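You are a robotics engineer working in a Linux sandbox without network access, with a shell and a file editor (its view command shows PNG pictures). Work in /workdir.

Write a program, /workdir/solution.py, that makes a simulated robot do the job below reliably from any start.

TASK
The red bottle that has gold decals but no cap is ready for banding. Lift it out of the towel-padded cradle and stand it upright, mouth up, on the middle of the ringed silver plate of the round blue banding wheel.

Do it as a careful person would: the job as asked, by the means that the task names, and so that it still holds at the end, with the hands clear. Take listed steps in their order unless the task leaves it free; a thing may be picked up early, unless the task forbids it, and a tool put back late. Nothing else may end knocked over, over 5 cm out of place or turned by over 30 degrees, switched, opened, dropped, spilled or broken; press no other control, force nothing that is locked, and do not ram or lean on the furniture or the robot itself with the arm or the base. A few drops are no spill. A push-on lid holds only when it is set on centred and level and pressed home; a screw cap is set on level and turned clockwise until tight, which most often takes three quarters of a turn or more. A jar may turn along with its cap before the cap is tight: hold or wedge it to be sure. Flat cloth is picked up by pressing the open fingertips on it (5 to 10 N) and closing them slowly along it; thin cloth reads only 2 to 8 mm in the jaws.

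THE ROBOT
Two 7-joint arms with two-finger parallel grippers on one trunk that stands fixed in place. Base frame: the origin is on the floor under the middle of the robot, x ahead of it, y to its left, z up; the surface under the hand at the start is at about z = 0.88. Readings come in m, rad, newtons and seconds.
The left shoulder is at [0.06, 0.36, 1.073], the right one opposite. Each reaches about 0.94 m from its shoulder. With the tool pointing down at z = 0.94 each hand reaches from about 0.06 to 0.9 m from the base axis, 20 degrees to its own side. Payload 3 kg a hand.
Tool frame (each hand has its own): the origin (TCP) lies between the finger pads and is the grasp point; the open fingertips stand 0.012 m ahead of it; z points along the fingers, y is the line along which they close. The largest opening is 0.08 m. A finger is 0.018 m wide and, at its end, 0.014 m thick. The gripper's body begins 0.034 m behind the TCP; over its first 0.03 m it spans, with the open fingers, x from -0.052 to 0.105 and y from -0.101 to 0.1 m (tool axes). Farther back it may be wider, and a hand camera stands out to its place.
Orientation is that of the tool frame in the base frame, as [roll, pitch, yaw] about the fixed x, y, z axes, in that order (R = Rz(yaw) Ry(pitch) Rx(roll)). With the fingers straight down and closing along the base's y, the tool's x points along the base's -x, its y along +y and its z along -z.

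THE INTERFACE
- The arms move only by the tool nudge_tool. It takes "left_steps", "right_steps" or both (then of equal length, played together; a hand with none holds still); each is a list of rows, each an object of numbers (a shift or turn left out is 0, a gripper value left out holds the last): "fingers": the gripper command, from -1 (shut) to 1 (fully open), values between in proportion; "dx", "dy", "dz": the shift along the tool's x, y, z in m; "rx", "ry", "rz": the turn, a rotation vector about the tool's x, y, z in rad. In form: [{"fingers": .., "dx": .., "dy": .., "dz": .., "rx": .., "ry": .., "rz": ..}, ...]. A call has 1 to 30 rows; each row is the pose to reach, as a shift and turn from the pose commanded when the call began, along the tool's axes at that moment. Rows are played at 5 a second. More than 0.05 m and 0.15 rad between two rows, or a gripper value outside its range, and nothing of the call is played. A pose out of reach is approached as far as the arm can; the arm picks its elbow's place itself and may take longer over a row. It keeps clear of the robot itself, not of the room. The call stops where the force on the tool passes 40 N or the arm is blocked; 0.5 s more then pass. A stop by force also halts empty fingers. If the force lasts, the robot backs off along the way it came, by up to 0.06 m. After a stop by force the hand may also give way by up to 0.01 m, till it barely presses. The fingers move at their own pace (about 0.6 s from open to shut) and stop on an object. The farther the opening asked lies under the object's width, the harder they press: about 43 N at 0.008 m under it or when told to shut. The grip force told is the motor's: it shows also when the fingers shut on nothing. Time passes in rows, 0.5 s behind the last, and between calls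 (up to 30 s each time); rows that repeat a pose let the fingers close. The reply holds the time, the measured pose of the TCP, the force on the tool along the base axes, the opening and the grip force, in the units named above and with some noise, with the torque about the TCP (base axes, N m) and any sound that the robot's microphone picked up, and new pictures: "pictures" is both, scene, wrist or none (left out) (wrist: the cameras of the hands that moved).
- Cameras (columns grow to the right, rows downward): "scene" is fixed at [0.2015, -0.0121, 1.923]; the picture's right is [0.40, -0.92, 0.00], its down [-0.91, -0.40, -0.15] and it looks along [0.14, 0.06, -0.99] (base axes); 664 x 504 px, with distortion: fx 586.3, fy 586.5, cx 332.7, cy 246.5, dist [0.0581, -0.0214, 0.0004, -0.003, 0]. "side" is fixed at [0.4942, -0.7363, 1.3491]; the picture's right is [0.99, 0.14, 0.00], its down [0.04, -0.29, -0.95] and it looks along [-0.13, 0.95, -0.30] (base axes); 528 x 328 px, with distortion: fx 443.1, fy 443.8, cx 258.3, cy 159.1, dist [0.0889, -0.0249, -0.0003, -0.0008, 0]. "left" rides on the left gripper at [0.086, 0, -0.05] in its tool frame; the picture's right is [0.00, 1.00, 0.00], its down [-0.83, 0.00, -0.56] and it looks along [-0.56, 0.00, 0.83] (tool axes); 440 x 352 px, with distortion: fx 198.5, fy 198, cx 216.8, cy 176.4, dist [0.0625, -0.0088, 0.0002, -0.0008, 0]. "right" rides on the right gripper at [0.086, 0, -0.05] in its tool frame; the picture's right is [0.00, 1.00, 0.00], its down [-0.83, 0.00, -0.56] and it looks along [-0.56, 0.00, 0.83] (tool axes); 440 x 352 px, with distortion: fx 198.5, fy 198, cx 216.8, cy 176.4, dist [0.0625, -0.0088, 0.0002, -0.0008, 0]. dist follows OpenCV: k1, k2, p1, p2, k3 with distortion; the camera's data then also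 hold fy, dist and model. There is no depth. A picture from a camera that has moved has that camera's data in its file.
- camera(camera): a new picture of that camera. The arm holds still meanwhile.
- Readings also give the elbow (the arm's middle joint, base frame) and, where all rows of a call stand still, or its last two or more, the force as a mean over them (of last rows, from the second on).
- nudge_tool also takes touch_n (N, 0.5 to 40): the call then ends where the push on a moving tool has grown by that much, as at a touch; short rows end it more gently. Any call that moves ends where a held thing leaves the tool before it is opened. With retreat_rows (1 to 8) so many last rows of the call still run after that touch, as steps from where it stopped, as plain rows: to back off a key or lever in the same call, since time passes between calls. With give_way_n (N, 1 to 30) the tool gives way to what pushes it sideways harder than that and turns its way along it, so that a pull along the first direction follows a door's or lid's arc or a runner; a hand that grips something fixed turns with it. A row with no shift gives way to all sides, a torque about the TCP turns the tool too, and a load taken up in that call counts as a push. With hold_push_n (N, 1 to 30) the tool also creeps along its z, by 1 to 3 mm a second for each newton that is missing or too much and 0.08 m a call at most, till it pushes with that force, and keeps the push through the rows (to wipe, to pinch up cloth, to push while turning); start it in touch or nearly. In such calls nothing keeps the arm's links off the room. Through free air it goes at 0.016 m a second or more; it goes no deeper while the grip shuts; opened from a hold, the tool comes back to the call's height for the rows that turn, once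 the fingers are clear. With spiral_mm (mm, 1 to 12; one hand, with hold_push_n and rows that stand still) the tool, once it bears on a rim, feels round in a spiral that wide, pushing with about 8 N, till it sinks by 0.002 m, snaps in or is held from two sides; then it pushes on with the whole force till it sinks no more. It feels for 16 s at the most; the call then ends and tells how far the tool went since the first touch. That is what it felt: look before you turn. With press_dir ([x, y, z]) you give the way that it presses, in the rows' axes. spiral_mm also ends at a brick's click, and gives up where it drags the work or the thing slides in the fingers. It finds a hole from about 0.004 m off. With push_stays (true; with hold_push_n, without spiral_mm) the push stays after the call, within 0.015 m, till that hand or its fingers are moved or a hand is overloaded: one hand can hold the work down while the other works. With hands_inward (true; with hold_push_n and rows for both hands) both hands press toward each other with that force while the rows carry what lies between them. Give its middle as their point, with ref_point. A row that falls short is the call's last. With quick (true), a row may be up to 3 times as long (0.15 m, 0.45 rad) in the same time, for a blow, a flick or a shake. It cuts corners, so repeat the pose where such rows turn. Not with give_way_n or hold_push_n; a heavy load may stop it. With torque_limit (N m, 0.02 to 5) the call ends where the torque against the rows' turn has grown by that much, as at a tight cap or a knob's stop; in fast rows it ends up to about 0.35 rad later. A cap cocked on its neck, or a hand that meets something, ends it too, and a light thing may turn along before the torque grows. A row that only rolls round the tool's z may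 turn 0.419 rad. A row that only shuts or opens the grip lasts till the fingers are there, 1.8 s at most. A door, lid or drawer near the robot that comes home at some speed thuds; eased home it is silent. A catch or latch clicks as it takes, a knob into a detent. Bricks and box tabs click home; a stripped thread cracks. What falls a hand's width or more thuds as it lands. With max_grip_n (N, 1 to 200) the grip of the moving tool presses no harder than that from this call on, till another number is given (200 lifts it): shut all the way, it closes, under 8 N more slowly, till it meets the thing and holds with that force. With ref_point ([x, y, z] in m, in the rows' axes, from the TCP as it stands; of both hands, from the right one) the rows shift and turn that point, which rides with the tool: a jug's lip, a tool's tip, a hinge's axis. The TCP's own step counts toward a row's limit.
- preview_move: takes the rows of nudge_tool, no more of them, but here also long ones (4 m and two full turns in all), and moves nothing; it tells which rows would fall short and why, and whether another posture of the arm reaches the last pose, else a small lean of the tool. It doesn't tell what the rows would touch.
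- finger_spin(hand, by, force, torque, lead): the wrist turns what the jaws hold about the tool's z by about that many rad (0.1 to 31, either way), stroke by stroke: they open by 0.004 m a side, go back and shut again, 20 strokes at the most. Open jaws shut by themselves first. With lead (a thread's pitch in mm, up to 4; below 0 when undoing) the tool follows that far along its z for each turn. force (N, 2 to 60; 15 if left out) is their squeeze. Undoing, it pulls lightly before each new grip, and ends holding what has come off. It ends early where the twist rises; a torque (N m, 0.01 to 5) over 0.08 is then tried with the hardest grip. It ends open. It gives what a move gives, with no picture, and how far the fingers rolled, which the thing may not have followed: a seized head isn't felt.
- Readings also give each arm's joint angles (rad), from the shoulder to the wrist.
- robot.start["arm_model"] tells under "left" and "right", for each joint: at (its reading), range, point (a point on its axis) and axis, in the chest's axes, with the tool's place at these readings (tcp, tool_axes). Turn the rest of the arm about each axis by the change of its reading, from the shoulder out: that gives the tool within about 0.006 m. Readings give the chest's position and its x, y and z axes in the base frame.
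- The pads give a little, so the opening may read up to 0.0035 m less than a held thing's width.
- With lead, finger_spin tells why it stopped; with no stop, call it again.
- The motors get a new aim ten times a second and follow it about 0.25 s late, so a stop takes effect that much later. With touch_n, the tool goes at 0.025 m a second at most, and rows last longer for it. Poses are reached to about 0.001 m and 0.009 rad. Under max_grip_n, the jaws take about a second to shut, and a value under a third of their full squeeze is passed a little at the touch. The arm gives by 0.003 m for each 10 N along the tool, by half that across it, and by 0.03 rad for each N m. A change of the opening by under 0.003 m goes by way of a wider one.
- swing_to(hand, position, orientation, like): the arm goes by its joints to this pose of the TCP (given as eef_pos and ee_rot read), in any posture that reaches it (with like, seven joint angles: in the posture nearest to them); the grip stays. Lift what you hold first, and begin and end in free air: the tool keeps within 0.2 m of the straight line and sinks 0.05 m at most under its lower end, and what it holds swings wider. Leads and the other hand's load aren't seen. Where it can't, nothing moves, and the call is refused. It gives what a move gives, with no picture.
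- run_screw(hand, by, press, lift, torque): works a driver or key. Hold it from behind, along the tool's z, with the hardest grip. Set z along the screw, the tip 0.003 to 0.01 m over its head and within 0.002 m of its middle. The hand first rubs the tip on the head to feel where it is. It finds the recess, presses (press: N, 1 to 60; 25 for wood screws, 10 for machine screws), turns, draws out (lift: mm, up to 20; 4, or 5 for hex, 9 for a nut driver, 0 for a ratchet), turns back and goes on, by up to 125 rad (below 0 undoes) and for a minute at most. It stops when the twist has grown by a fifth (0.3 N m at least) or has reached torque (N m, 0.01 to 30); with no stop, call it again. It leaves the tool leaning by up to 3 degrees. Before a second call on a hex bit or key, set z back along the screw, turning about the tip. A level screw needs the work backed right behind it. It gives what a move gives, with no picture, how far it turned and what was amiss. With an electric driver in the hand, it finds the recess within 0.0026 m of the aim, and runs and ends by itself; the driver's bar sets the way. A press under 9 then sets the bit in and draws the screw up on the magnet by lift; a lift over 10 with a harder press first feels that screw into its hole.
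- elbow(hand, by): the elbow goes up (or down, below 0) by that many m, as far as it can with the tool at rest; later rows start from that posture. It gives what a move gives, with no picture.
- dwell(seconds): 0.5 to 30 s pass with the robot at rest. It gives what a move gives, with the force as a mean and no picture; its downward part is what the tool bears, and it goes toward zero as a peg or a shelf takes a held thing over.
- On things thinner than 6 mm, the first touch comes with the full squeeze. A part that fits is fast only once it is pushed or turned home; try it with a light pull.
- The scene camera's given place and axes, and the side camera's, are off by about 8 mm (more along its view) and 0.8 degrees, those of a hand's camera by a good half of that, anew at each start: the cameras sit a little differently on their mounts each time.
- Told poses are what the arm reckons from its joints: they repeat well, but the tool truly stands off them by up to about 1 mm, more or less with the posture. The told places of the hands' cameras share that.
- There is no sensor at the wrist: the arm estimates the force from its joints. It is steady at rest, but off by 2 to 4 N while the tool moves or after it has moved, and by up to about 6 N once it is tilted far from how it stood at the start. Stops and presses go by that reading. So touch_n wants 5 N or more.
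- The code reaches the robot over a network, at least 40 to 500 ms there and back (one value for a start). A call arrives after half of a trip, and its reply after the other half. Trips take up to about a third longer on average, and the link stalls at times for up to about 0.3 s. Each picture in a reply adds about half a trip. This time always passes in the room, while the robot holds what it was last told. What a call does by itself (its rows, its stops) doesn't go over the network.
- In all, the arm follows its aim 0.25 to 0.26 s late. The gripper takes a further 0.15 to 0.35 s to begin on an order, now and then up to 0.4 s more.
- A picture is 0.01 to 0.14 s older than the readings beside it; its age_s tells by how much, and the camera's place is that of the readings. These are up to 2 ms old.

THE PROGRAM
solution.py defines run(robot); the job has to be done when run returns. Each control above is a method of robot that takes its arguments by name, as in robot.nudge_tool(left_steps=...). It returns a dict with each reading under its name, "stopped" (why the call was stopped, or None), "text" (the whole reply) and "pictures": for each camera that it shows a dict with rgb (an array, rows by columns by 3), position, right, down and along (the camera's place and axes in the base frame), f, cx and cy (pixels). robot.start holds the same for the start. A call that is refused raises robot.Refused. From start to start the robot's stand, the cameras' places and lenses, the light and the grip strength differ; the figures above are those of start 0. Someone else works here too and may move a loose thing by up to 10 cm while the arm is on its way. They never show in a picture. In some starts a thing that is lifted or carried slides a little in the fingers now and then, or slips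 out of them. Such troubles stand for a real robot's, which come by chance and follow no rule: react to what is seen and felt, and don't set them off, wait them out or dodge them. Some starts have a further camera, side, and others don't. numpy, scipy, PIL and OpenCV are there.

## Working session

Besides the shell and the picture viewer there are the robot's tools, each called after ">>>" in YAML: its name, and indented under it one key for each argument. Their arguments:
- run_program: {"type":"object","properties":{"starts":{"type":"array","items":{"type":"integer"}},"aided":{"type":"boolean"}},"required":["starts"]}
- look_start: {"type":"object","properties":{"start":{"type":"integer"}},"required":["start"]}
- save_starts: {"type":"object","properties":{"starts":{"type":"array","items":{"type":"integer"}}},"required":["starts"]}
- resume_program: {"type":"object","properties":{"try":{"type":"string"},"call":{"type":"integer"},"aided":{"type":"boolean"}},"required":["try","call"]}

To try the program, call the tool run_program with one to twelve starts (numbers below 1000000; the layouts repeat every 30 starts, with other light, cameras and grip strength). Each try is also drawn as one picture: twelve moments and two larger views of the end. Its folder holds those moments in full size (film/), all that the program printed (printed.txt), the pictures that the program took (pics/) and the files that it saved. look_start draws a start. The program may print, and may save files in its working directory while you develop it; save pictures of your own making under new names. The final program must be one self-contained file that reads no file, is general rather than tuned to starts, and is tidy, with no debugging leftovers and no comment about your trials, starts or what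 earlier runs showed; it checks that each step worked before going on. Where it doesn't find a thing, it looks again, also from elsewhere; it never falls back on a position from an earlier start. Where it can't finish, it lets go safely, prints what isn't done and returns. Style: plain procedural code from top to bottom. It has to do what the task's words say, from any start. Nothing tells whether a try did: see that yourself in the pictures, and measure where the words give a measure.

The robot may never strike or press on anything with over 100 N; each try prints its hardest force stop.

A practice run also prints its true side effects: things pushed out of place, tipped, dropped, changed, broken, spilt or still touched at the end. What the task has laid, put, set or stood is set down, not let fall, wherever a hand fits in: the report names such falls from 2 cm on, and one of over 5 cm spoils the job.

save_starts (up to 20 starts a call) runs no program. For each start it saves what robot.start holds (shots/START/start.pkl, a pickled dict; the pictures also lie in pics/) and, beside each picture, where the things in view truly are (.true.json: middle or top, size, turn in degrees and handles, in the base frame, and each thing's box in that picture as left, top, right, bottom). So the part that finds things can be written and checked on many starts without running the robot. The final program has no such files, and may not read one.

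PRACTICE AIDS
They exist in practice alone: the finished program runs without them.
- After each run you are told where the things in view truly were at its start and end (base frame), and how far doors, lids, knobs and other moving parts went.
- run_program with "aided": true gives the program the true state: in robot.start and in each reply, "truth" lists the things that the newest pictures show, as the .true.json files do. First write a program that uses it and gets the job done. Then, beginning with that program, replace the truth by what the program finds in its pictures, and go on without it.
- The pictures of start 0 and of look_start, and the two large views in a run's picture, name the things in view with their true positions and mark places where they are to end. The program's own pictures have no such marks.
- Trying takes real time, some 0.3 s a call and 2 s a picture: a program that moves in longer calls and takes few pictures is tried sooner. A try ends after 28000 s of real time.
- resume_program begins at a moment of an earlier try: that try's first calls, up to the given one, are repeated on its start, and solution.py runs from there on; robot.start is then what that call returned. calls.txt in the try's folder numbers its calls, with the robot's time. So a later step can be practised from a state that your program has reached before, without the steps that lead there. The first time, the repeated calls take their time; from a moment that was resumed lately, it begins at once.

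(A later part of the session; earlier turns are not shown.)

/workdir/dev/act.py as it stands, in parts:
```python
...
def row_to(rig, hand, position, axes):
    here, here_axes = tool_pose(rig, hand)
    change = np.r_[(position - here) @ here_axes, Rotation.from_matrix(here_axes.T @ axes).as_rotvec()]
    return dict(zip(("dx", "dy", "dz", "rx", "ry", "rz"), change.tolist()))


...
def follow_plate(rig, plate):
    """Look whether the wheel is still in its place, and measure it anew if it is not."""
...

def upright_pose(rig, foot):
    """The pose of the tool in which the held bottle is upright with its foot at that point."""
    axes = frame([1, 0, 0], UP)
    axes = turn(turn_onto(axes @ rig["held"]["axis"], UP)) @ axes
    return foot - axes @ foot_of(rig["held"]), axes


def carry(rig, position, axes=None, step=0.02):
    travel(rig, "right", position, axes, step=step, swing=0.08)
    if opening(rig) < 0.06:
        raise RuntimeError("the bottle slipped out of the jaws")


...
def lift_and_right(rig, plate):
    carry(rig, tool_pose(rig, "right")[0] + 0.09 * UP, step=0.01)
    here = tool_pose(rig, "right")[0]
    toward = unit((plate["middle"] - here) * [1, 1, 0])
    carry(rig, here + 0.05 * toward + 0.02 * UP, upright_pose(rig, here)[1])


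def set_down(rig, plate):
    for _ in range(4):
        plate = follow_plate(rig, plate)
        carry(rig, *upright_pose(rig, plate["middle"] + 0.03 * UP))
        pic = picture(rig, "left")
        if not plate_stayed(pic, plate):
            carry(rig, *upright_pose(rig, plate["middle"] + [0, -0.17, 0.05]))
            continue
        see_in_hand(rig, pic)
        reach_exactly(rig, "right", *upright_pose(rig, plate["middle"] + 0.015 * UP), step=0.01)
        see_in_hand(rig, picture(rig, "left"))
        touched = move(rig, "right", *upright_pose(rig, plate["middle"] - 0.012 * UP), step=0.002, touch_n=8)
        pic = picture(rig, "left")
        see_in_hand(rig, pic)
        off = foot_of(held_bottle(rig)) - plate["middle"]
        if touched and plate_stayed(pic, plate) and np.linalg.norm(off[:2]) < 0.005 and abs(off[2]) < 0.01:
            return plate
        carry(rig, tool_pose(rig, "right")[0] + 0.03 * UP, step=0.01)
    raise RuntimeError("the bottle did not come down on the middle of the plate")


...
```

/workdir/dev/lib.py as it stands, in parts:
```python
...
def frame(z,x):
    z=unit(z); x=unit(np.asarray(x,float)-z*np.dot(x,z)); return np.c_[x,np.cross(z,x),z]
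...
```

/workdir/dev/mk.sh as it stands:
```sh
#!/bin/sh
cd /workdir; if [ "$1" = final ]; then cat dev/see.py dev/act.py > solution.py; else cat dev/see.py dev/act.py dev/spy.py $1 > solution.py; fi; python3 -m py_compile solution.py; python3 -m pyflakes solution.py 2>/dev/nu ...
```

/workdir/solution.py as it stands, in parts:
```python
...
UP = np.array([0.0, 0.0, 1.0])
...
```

```bash
cd /workdir && cat runs/008_start9/log.txt
```

```text
start  B[0.376, -0.107, 0.97] t73 W[0.45, 0.25, 0.943]
## measure_plate
1 camera scene  B[0.376, -0.107, 0.97] t73 W[0.45, 0.25, 0.943]
    spot_plate -> {middle=[0.4568 0.2494 0.9399] axis=[ 0.0001 -0.      1.    ] matched=0.5278 rings=0.704}
2 2.5 nudge l 8 p [0.3448, 0.2499, 1.1786] r [3.141, 0.003, -3.141]  B[0.376, -0.107, 0.97] t73 W[0.45, 0.25, 0.943] 
3 camera left  B[0.376, -0.107, 0.97] t73 W[0.45, 0.25, 0.943]
4 4.5 nudge l 6 p [0.5004, 0.2491, 1.18] r [3.14, -0.599, 3.138]  B[0.376, -0.107, 0.97] t73 W[0.45, 0.25, 0.943] 
5 camera left  B[0.376, -0.107, 0.97] t73 W[0.45, 0.25, 0.943]
6 9.2 nudge l 19 p [0.456, 0.4052, 1.2451] r [-3.14, 0.002, 1.574]  B[0.376, -0.107, 0.97] t73 W[0.45, 0.25, 0.943] 
7 camera left  B[0.376, -0.107, 0.97] t73 W[0.45, 0.25, 0.943]
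    spot_plate -> {middle=[0.4599 0.2469 0.9397] axis=[ 0.0003 -0.      1.    ] matched=0.6056 rings=0.7991}
    spot_plate -> {middle=[0.4588 0.2464 0.94  ] axis=[-0.  0.  1.] matched=0.6889 rings=0.6339}
    spot_plate -> {middle=[0.4445 0.2378 0.94  ] axis=[-0.0001  0.0001  1.    ] matched=0.6778 rings=0.5314}
    fit_outline -> {middle=[0.4484 0.2495 0.9414] axis=[0.0002 0.0001 1.    ] matched=0.6389}
    measure_plate -> {middle=[0.4484 0.2495 0.9414] axis=[0.0002 0.0001 1.    ] matched=0.6389}
    mounts {'left': [1.5, -7.7, -7.3, 2.7, 4.4, -0.8]}
## measure_bottle
8 camera scene  B[0.376, -0.107, 0.97] t73 W[0.45, 0.25, 0.943]
    spot_bottles -> [{middle=[ 0.373  -0.1053  0.9518] axis=[ 0.9945 -0.1032  0.02  ] matched=0.8056 on_towel=True}]
9 12.4 nudge r 9 p [0.2943, -0.1328, 1.1495] r [-3.14, 0.0, -2.807] F [-0.1, -1.5, 0.3] w 0.0799 0.0  B[0.376, -0.107, 0.97] t73 W[0.45, 0.25, 0.943] 
10 camera right  B[0.376, -0.107, 0.97] t73 W[0.45, 0.25, 0.943]
    spot_bottles -> [{middle=[ 0.3581 -0.1056  0.9696] axis=[ 0.9582 -0.0265  0.2848] matched=0.8778 on_towel=True}]
11 15.7 nudge r 12 p [0.3673, -0.165, 1.1353] r [3.138, -0.002, -1.421] F [-1.3, 0.4, 0.1] w 0.0799 0.0  B[0.376, -0.107, 0.97] t73 W[0.45, 0.25, 0.943] 
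12 camera right  B[0.376, -0.107, 0.97] t73 W[0.45, 0.25, 0.943]
    spot_bottles -> [{middle=[ 0.3618 -0.1118  0.9676] axis=[ 0.9634 -0.0204  0.2671] matched=0.7944 on_towel=True}]
13 19.4 nudge r 14 p [0.3221, -0.1111, 1.0702] r [-3.14, -0.274, -0.019] F [0.9, 0.9, 0.6] w 0.0799 0.1  B[0.376, -0.107, 0.97] t73 W[0.45, 0.25, 0.943] 
14 camera right  B[0.376, -0.107, 0.97] t73 W[0.45, 0.25, 0.943]
    fit_outline -> {middle=[ 0.3641 -0.1071  0.9657] axis=[ 0.9577 -0.0297  0.2863] matched=0.8671}
    fit_outline -> {middle=[ 0.3641 -0.1071  0.9661] axis=[ 0.9568 -0.028   0.2893] matched=0.8833}
    fit_outline -> {middle=[ 0.3642 -0.1063  0.9642] axis=[ 0.9612 -0.0256  0.2748] matched=0.8222}
    fit_outline -> {middle=[ 0.364  -0.1072  0.9659] axis=[ 0.9565 -0.0297  0.2902] matched=0.9062}
    measure_bottle -> {middle=[ 0.3641 -0.1071  0.9657] axis=[ 0.9577 -0.0297  0.2863] matched=0.8671}
    mounts {'right': [-2.0, 2.0, 5.7, -1.1, -5.0, -0.6], 'left': [1.5, -7.7, -7.3, 2.7, 4.4, -0.8]}
## grasp
15 20.7 nudge r 2 p [0.3372, -0.1065, 1.021] r [-3.14, -0.284, -0.032] F [-1.2, 0.9, 1.0] w 0.0799 0.0  B[0.376, -0.107, 0.97] t73 W[0.45, 0.25, 0.943] 
16 21.5 nudge r 1 p [0.3382, -0.1062, 1.0198] r [-3.14, -0.293, -0.037] F [0.6, -0.1, -0.1] w 0.0799 0.1  B[0.376, -0.107, 0.97] t73 W[0.45, 0.25, 0.943] 
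17 22.3 nudge r 1 p [0.3372, -0.1067, 1.0199] r [-3.14, -0.293, -0.028] F [0.9, 0.8, -0.3] w 0.0799 0.0  B[0.376, -0.107, 0.97] t73 W[0.45, 0.25, 0.943] 
18 camera right  B[0.376, -0.107, 0.97] t73 W[0.45, 0.25, 0.943]
    fit_outline -> {middle=[ 0.3637 -0.1075  0.9658] axis=[ 0.956  -0.029   0.2919] matched=0.8675}
19 24.7 nudge r 8 p [0.3494, -0.1062, 0.9824] r [3.141, -0.291, -0.036] F [-0.3, 0.5, 0.3] w 0.0799 0.0  B[0.376, -0.107, 0.97] t73 W[0.45, 0.25, 0.943] 
20 27.6 nudge r 15 p [0.3536, -0.106, 0.967] r [-3.142, -0.293, -0.028] F [-0.9, 0.8, 1.7] w 0.0799 0.1  B[0.376, -0.107, 0.97] t73 W[0.45, 0.25, 0.943] stopped in row 12 (right hand): the force on the tool changed by as much as was asked; the commanded pose now 
21 28.4 nudge r 1 p [0.3527, -0.1067, 0.9679] r [3.14, -0.293, -0.028] F [-0.4, 0.2, -0.3] w 0.0799 0.0  B[0.376, -0.107, 0.97] t73 W[0.45, 0.25, 0.943] 
22 30.1 nudge r 1 p [0.3528, -0.1066, 0.9679] r [3.14, -0.293, -0.028] F [-0.8, -0.1, -0.4] w 0.0763 31.9  B[0.376, -0.107, 0.97] t73 W[0.45, 0.25, 0.943] 
## lift_and_right
23 32.7 nudge r 10 p [0.3531, -0.1064, 1.0585] r [3.138, -0.286, -0.028] F [-0.4, 0.0, -6.3] w 0.0763 32.0  B[0.376, -0.107, 1.06] t73 W[0.45, 0.25, 0.943] 
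24 36.7 nudge r 17 p [0.3658, -0.0581, 1.0785] r [-0.869, -1.567, -2.267] F [0.0, 2.3, -8.9] w 0.0763 31.7  B[0.371, -0.058, 1.101] t0 W[0.45, 0.25, 0.943] 
## set_down
## follow_plate
25 camera left  B[0.371, -0.058, 1.101] t0 W[0.45, 0.25, 0.943]
    spot_plate -> {middle=[0.4465 0.248  0.9414] axis=[-0.      0.0002  1.    ] matched=0.55 rings=0.5477}
    follow_plate -> {middle=[0.4484 0.2495 0.9414] axis=[0.0002 0.0001 1.    ] matched=0.6389}
26 40.7 nudge r 16 p [0.4461, 0.2489, 1.0501] r [1.188, -1.565, 1.946] F [-0.5, 2.6, -8.3] w 0.0763 32.0  B[0.451, 0.249, 1.073] t0 W[0.45, 0.25, 0.943] 
27 camera left  B[0.451, 0.249, 1.073] t0 W[0.45, 0.25, 0.943]
    fit_outline -> {middle=[0.4481 0.2495 0.9414] axis=[-0.      0.0001  1.    ] matched=0.4333}
## see_in_hand
    fit_outline -> {middle=[0.4513 0.2489 1.0652] axis=[0.0083 0.0055 1.    ] matched=0.7111}
    held {middle=[0.0151 0.     0.0053] axis=[ 0.9999 -0.0002  0.0104]} foot [0.4506 0.2484 0.9752]
28 42.0 nudge r 2 p [0.444, 0.2499, 1.0318] r [-0.145, -1.564, -2.995] F [1.0, 2.3, -8.5] w 0.0763 32.0  B[0.449, 0.25, 1.055] t0 W[0.45, 0.25, 0.943] 
29 42.8 nudge r 1 p [0.443, 0.2492, 1.0315] r [-0.19, -1.564, -2.95] F [1.5, 1.8, -8.9] w 0.0763 31.9  B[0.448, 0.25, 1.054] t0 W[0.45, 0.25, 0.943] 
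30 camera left  B[0.448, 0.25, 1.054] t0 W[0.45, 0.25, 0.943]
## see_in_hand
    fit_outline -> {middle=[0.4477 0.2492 1.0461] axis=[ 0.0016 -0.0029  1.    ] matched=0.7111}
    held {middle=[ 0.0146 -0.      0.0048] axis=[1.     0.0017 0.0083]} foot [0.4476 0.2495 0.9561]
31 45.2 nudge r 14 p [0.4437, 0.2496, 1.0228] r [-0.248, -1.562, -2.892] F [1.8, 2.0, -6.6] w 0.0763 32.0  B[0.449, 0.25, 1.045] t0 W[0.45, 0.25, 0.943] stopped in row 8 (right hand): the force on the tool changed by as much as was asked; the commanded pose now l
32 camera left  B[0.449, 0.25, 1.045] t0 W[0.45, 0.25, 0.943]
## see_in_hand
    fit_outline -> {middle=[0.4483 0.2496 1.0379] axis=[ 0.0093 -0.0049  0.9999] matched=0.6611}
    held {middle=[ 0.0151 -0.      0.0047] axis=[0.9998 0.0028 0.0178]} foot [0.4475 0.25   0.9479]
    fit_outline -> {middle=[0.4474 0.2497 0.9414] axis=[-0.      0.0001  1.    ] matched=0.4278}
    set_down -> {middle=[0.4484 0.2495 0.9414] axis=[0.0002 0.0001 1.    ] matched=0.6389}
## release
33 46.8 nudge r 1 p [0.4438, 0.2495, 1.0229] r [-0.253, -1.562, -2.887] F [2.0, 1.9, -3.9] w 0.0799 0.1  B[0.449, 0.25, 1.045] t0 W[0.45, 0.25, 0.943] 
34 48.0 nudge r 3 p [0.4434, 0.2494, 1.0138] r [-0.269, -1.562, -2.871] F [0.4, 2.2, -3.6] w 0.0799 0.0  B[0.449, 0.25, 1.045] t0 W[0.45, 0.25, 0.943] 
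35 50.0 nudge r 7 p [0.4231, 0.2498, 1.0137] r [-0.231, -1.562, -2.908] F [1.4, 2.5, -3.7] w 0.0799 0.0  B[0.449, 0.25, 1.045] t0 W[0.45, 0.25, 0.943] 
36 51.4 nudge r 6 p [0.3767, 0.2495, 1.025] r [-0.25, -1.562, -2.89] F [1.2, 3.6, -3.6] w 0.0799 0.1  B[0.449, 0.25, 1.045] t0 W[0.45, 0.25, 0.943] 
## stands_on_plate
37 camera left  B[0.449, 0.25, 1.045] t0 W[0.45, 0.25, 0.943]
38 camera right  B[0.449, 0.25, 1.045] t0 W[0.45, 0.25, 0.943]
    fit_outline -> {middle=[0.4487 0.2485 1.0344] axis=[ 0.0082 -0.0044  1.    ] matched=0.7654}
    fit_outline -> {middle=[0.4471 0.2476 0.9413] axis=[-0.      0.0003  1.    ] matched=0.4156}
    fit_outline -> {middle=[0.4486 0.2493 0.9413] axis=[-0.0001 -0.      1.    ] matched=0.5333}
    stands_on_plate -> True
```

```bash
cd /workdir && cat > dev/x1.py <<'E'

def run(robot):
    rig = {"robot": robot, "now": dict(robot.start)}
    print([k for k in robot.start])
    first = True
    for y in (0.15, 0.25, 0.35):
      for x in (0.35, 0.40, 0.45, 0.55, 0.65):
        o = ""
        for az in (-30, -15, 0, 15, 30, 45, 60, 75, 90):
            a = np.radians(az); z = np.array([np.cos(a), np.sin(a), 0]); U = frame(z, UP); p = np.array([x, y, 1.023])
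            rows = [row_to(rig, "right", q, U) for q in (p + 0.03 * UP, p - 0.014 * UP, p - 0.07 * z - 0.014 * UP)]
            r = robot.preview_move(right_steps=rows)
            if first or (x, y, az) in ((0.35, 0.25, 0), (0.45, 0.25, 45)): print({k: v for k, v in r.items() if k not in ("pictures", "truth")})
            first = False
            open("prev.txt", "a").write(f"{x} {y} {az} {r['text']!r}\n")
E
dev/mk.sh dev/x1.py
```

```text
719 solution.py
```

>>> resume_program:
  try: "008_start9"
  call: 24

```text
start 9: the program ran to its end; ended at 49 s after 135 calls; force stops 0; side effects: work bottle is still touched; picture: runs/009_start9/film.png
truly, at the start (base frame, m): decorated bottle middle [0.376, -0.107, 0.97], turned -65.0 degrees; banding wheel top [0.45, 0.25, 0.943], turned -90.0 degrees; lid middle [0.475, 0.515, 1.09], turned -90.0 degrees; seal decal middle [0.6, -0.16, 0.936], its own corners [[0.58, -0.146, 0.936], [0.586, -0.18, 0.936], [0.62, -0.174, 0.937], [0.614, -0.14, 0.936]], 100% lying open; lid middle [0.585, 0.575, 1.083], turned -90.0 degrees; seal decal middle [0.602, -0.105, 0.936], its own corners [[0.59, -0.085, 0.937], [0.581, -0.117, 0.937], [0.614, -0.126, 0.936], [0.623, -0.093, 0.936]], 100% lying open; seal decal middle [0.548, -0.184, 0.936], its own corners [[0.525, -0.178, 0.937], [0.542, -0.207, 0.936], [0.571, -0.19, 0.937], [0.554, -0.161, 0.936]], 100% lying open; seal decal middle [0.66, -0.189, 0.936], its own corners [[0.645, -0.17, 0.937], [0.641, -0.204, 0.936], [0.675, -0.208, 0.937], [0.679, -0.174, 0.937]], 100% lying open; white tray liner middle [0.628, -0.078, 0.937], its own corners [[0.484, 0.057, 0.945], [0.484, -0.213, 0.946], [0.773, -0.213, 0.936], [0.773, 0.057, 0.936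]], 100% lying open; decal tray middle [0.641, -0.078, 0.938], turned -90.0 degrees; band decal middle [0.547, -0.06, 0.936], its own corners [[0.527, 0.027, 0.937], [0.531, -0.149, 0.937], [0.567, -0.148, 0.937], [0.563, 0.028, 0.937]], 100% lying open; pink tub middle [0.59, -0.178, 0.906], turned -101.0 degrees; seal decal middle [0.71, -0.188, 0.936], its own corners [[0.691, -0.174, 0.937], [0.696, -0.208, 0.936], [0.729, -0.202, 0.937], [0.724, -0.169, 0.936]], 100% lying open; banding wheel plate middle [0.45, 0.25, 0.938], turned to -0.0 degrees (shut 0.0, open 360.0); lid middle [0.68, 0.59, 1.083], turned -50.0 degrees; name decal middle [0.595, -0.01, 0.936], its own corners [[0.576, -0.054, 0.936], [0.608, -0.056, 0.937], [0.614, 0.034, 0.936], [0.582, 0.036, 0.936]], 100% lying open
truly, at the end (base frame, m): decorated bottle middle [0.371, -0.058, 1.101], turned -30.0 degrees; banding wheel top [0.45, 0.25, 0.943], turned -90.0 degrees; blue towel middle [0.305, -0.097, 0.914], its own corners [[0.353, -0.034, 0.905], [0.355, -0.162, 0.914], [0.352, -0.155, 0.923], [0.345, -0.025, 0.911]], 51% lying open; lid middle [0.475, 0.515, 1.09], turned -90.0 degrees; band decal middle [0.547, -0.06, 0.936], its own corners [[0.527, 0.027, 0.937], [0.531, -0.149, 0.937], [0.567, -0.148, 0.937], [0.563, 0.028, 0.937]], 100% lying open; small rubber squeegee middle [0.327, -0.227, 0.883], turned 180.0 degrees; seal decal middle [0.548, -0.184, 0.936], its own corners [[0.525, -0.178, 0.937], [0.542, -0.207, 0.936], [0.571, -0.19, 0.937], [0.554, -0.161, 0.936]], 100% lying open; large rubber squeegee middle [0.449, 0.099, 0.883], turned -76.0 degrees; lid middle [0.585, 0.575, 1.083], turned -90.0 degrees; name decal middle [0.595, -0.01, 0.936], its own corners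 [[0.576, -0.054, 0.936], [0.608, -0.056, 0.937], [0.614, 0.034, 0.936], [0.582, 0.036, 0.936]], 100% lying open; seal decal middle [0.602, -0.105, 0.936], its own corners [[0.59, -0.085, 0.937], [0.581, -0.117, 0.937], [0.614, -0.126, 0.936], [0.623, -0.093, 0.936]], 100% lying open; drinking flask middle [0.475, 0.515, 0.989], turned -90.0 degrees; seal decal middle [0.6, -0.16, 0.936], its own corners [[0.58, -0.146, 0.936], [0.586, -0.18, 0.936], [0.62, -0.174, 0.937], [0.614, -0.14, 0.936]], 100% lying open; white tray liner middle [0.628, -0.078, 0.937], its own corners [[0.484, 0.057, 0.945], [0.484, -0.213, 0.946], [0.773, -0.213, 0.936], [0.773, 0.057, 0.936]], 100% lying open; pink tub middle [0.59, -0.178, 0.906], turned -101.0 degrees; grey tub middle [0.626, -0.034, 0.906], turned -90.0 degrees
truly, parts that move: banding wheel plate turns from 0 (shut) to 360 (open) degrees: -0 at the start, -0 to -0 on the way, -0 at the end
['stopped', 'text', 'time_s', 'left_eef_pos', 'left_ee_rot', 'left_wrist_force', 'left_moment', 'left_grip_width', 'left_grip_force', 'left_joint angles', 'left_elbow', 'right_eef_pos', 'right_ee_rot', 'right_wrist_force', 'right_moment', 'right_grip_width', 'right_grip_force', 'right_joint angles', 'right_elbow', "right joints allow a turn about the tool's z of", 'chest position', 'chest axes', 'pictures', 'arm_model']
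{'stopped': None, 'text': 'right hand would fall short: row 1, 2, 3 (row 1: the arm would meet the other arm; short by 0.032 m and 0.087 rad; no clear posture reaches the last pose from here; it does with the tool turned by [0.0, 0.0, 0.524] rad about the base axes)', 'right hand would fall short': 'row 1, 2, 3 (row 1: the arm would meet the other arm; short by 0.032 m and 0.087 rad; no clear posture reaches the last pose from here; it does with the tool turned by [0.0, 0.0, 0.524] rad about the base axes)'}
{'stopped': None, 'text': 'right hand would fall short: row 1, 2, 3 (row 1: the arm would meet the other arm; short by 0.055 m and 0.0 rad; no clear posture reaches the last pose from here; it does with the tool turned by [0.0, 0.0, 0.262] rad about the base axes)', 'right hand would fall short': 'row 1, 2, 3 (row 1: the arm would meet the other arm; short by 0.055 m and 0.0 rad; no clear posture reaches the last pose from here; it does with the tool turned by [0.0, 0.0, 0.262] rad about the base axes)'}
{'stopped': None, 'text': 'every row is in reach', 'every row is in reach': ''}
```

```bash
cd /workdir && python3 - <<'E'
import re,collections
T=collections.OrderedDict()
for l in open('runs/009_start9/prev.txt'):
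    x,y,az,t=l.split(' ',3)
    if 'every row' in t: c='ok'
    else:
        m=re.search(r'row ([\d, ]+) \(row \d: (.*?);',t); c=m.group(1).replace(', ','')+':'+m.group(2).replace('the arm would meet ','')[-9:].replace(' ','_')
    T.setdefault((x,y),[]).append(c)
print(' '*12,*['%-14s'%a for a in (-30, -15, 0, 15, 30, 45, 60, 75, 90)])
for k,v in T.items(): print('%-5s %-6s'%k,*['%-14s'%a for a in v])
E
grep -v every runs/009_start9/prev.txt | sed 's/.*(row .: //; s/;.*//' | sort | uniq -c
```

```text
             -30            -15            0              15             30             45             60             75             90            
0.35  0.15   123:other_arm  13:other_arm   ok             ok             ok             ok             123:shoulder)  123:shoulder)  123:shoulder) 
0.4   0.15   3:other_arm    3:other_arm    ok             ok             ok             ok             123:shoulder)  123:shoulder)  123:shoulder) 
0.45  0.15   ok             ok             ok             ok             ok             1:shoulder)    123:shoulder)  123:shoulder)  123:shoulder) 
0.55  0.15   ok             ok             ok             ok             ok             123:shoulder)  123:shoulder)  123:shoulder)  123:shoulder) 
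0.65  0.15   ok             ok             ok             ok             ok             123:shoulder)  123:shoulder)  123:shoulder)  123:shoulder) 
0.35  0.25   123:other_arm  123:other_arm  123:other_arm  ok             ok             ok             123:shoulder)  123:shoulder)  123:shoulder) 
0.4   0.25   3:other_arm    3:other_arm    3:other_arm    ok             ok             ok             123:shoulder)  123:shoulder)  123:shoulder) 
0.45  0.25   3:other_arm    3:other_arm    ok             ok             ok             ok             123:shoulder)  123:shoulder)  123:shoulder) 
0.55  0.25   ok             ok             ok             ok             ok             123:shoulder)  123:shoulder)  123:shoulder)  123:shoulder) 
0.65  0.25   123:stretched  ok             ok             ok             ok             123:shoulder)  123:shoulder)  123:shoulder)  123:shoulder) 
0.35  0.35   123:other_arm  123:other_arm  123:other_arm  123:other_arm  ok             ok             ok             123:shoulder)  123:shoulder) 
0.4   0.35   123:other_arm  123:other_arm  123:other_arm  3:other_arm    ok             ok             123:shoulder)  123:shoulder)  123:shoulder) 
0.45  0.35   123:stretched  3:other_arm    3:other_arm    ok             ok             ok             123:shoulder)  123:shoulder)  123:shoulder) 
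0.55  0.35   123:stretched  123:stretched  ok             ok             ok             ok             123:shoulder)  123:shoulder)  123:shoulder) 
0.65  0.35   123:stretched  123:stretched  12:stretched   ok             ok             ok             123:shoulder)  123:shoulder)  123:shoulder) 
     49 joint 5 at its end (1 is at the shoulder)
      7 the arm is stretched
     22 the arm would meet the other arm
```

```bash
cd /workdir && python3 - <<'E'
s=open('dev/act.py').read()
s=s.replace('''def upright_pose(rig, foot):
    """The pose of the tool in which the held bottle is upright with its foot at that point."""
    axes = frame([1, 0, 0], UP)
''','''def upright_pose(rig, foot, bearing):
    """The tool's pose, pointing to this bearing, in which the held bottle is upright with its foot at that point."""
    axes = frame([np.cos(bearing), np.sin(bearing), 0], UP)
''')
s=s.replace('''def carry(rig''','''def choose_bearing(rig, plate):
    """A side from which the hand can both set the bottle down and draw back."""
    for bearing in np.radians([20, 30, 10, 40, 0]):
        position, axes = upright_pose(rig, plate["middle"], bearing)
        way = (position + 0.03 * UP, position - 0.015 * UP, position - 0.015 * UP - 0.08 * axes[:, 2])
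        reply = rig["robot"].preview_move(right_steps=[row_to(rig, "right", at, axes) for at in way])
        if "fall short" not in reply["text"]:
            return bearing
    raise RuntimeError("the plate is out of the hand's reach")


def carry(rig''')
s=s.replace("upright_pose(rig, here)[1]","upright_pose(rig, here, 0)[1]")
s=s.replace('''        plate = follow_plate(rig, plate)
''','''        plate = follow_plate(rig, plate)
        bearing = choose_bearing(rig, plate)
''')
s=s.replace('0.03 * UP))\n        pic','0.03 * UP, bearing))\n        pic').replace("[0, -0.17, 0.05]))","[0, -0.17, 0.05], 0))").replace("0.015 * UP), step=0.01)","0.015 * UP, bearing), step=0.01)").replace("0.012 * UP), step=0.002","0.012 * UP, bearing), step=0.002")
open('dev/act.py','w').write(s)
E
dev/mk.sh; grep -n upright_pose dev/act.py
```

```text
716 solution.py
241:def upright_pose(rig, foot, bearing):
251:        position, axes = upright_pose(rig, plate["middle"], bearing)
280:    carry(rig, here + 0.05 * toward + 0.02 * UP, upright_pose(rig, here, 0)[1])
287:        carry(rig, *upright_pose(rig, plate["middle"] + 0.03 * UP, bearing))
290:            carry(rig, *upright_pose(rig, plate["middle"] + [0, -0.17, 0.05], 0))
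293:        reach_exactly(rig, "right", *upright_pose(rig, plate["middle"] + 0.015 * UP, bearing), step=0.01)
295:        touched = move(rig, "right", *upright_pose(rig, plate["middle"] - 0.012 * UP, bearing), step=0.002, touch_n=8)
```

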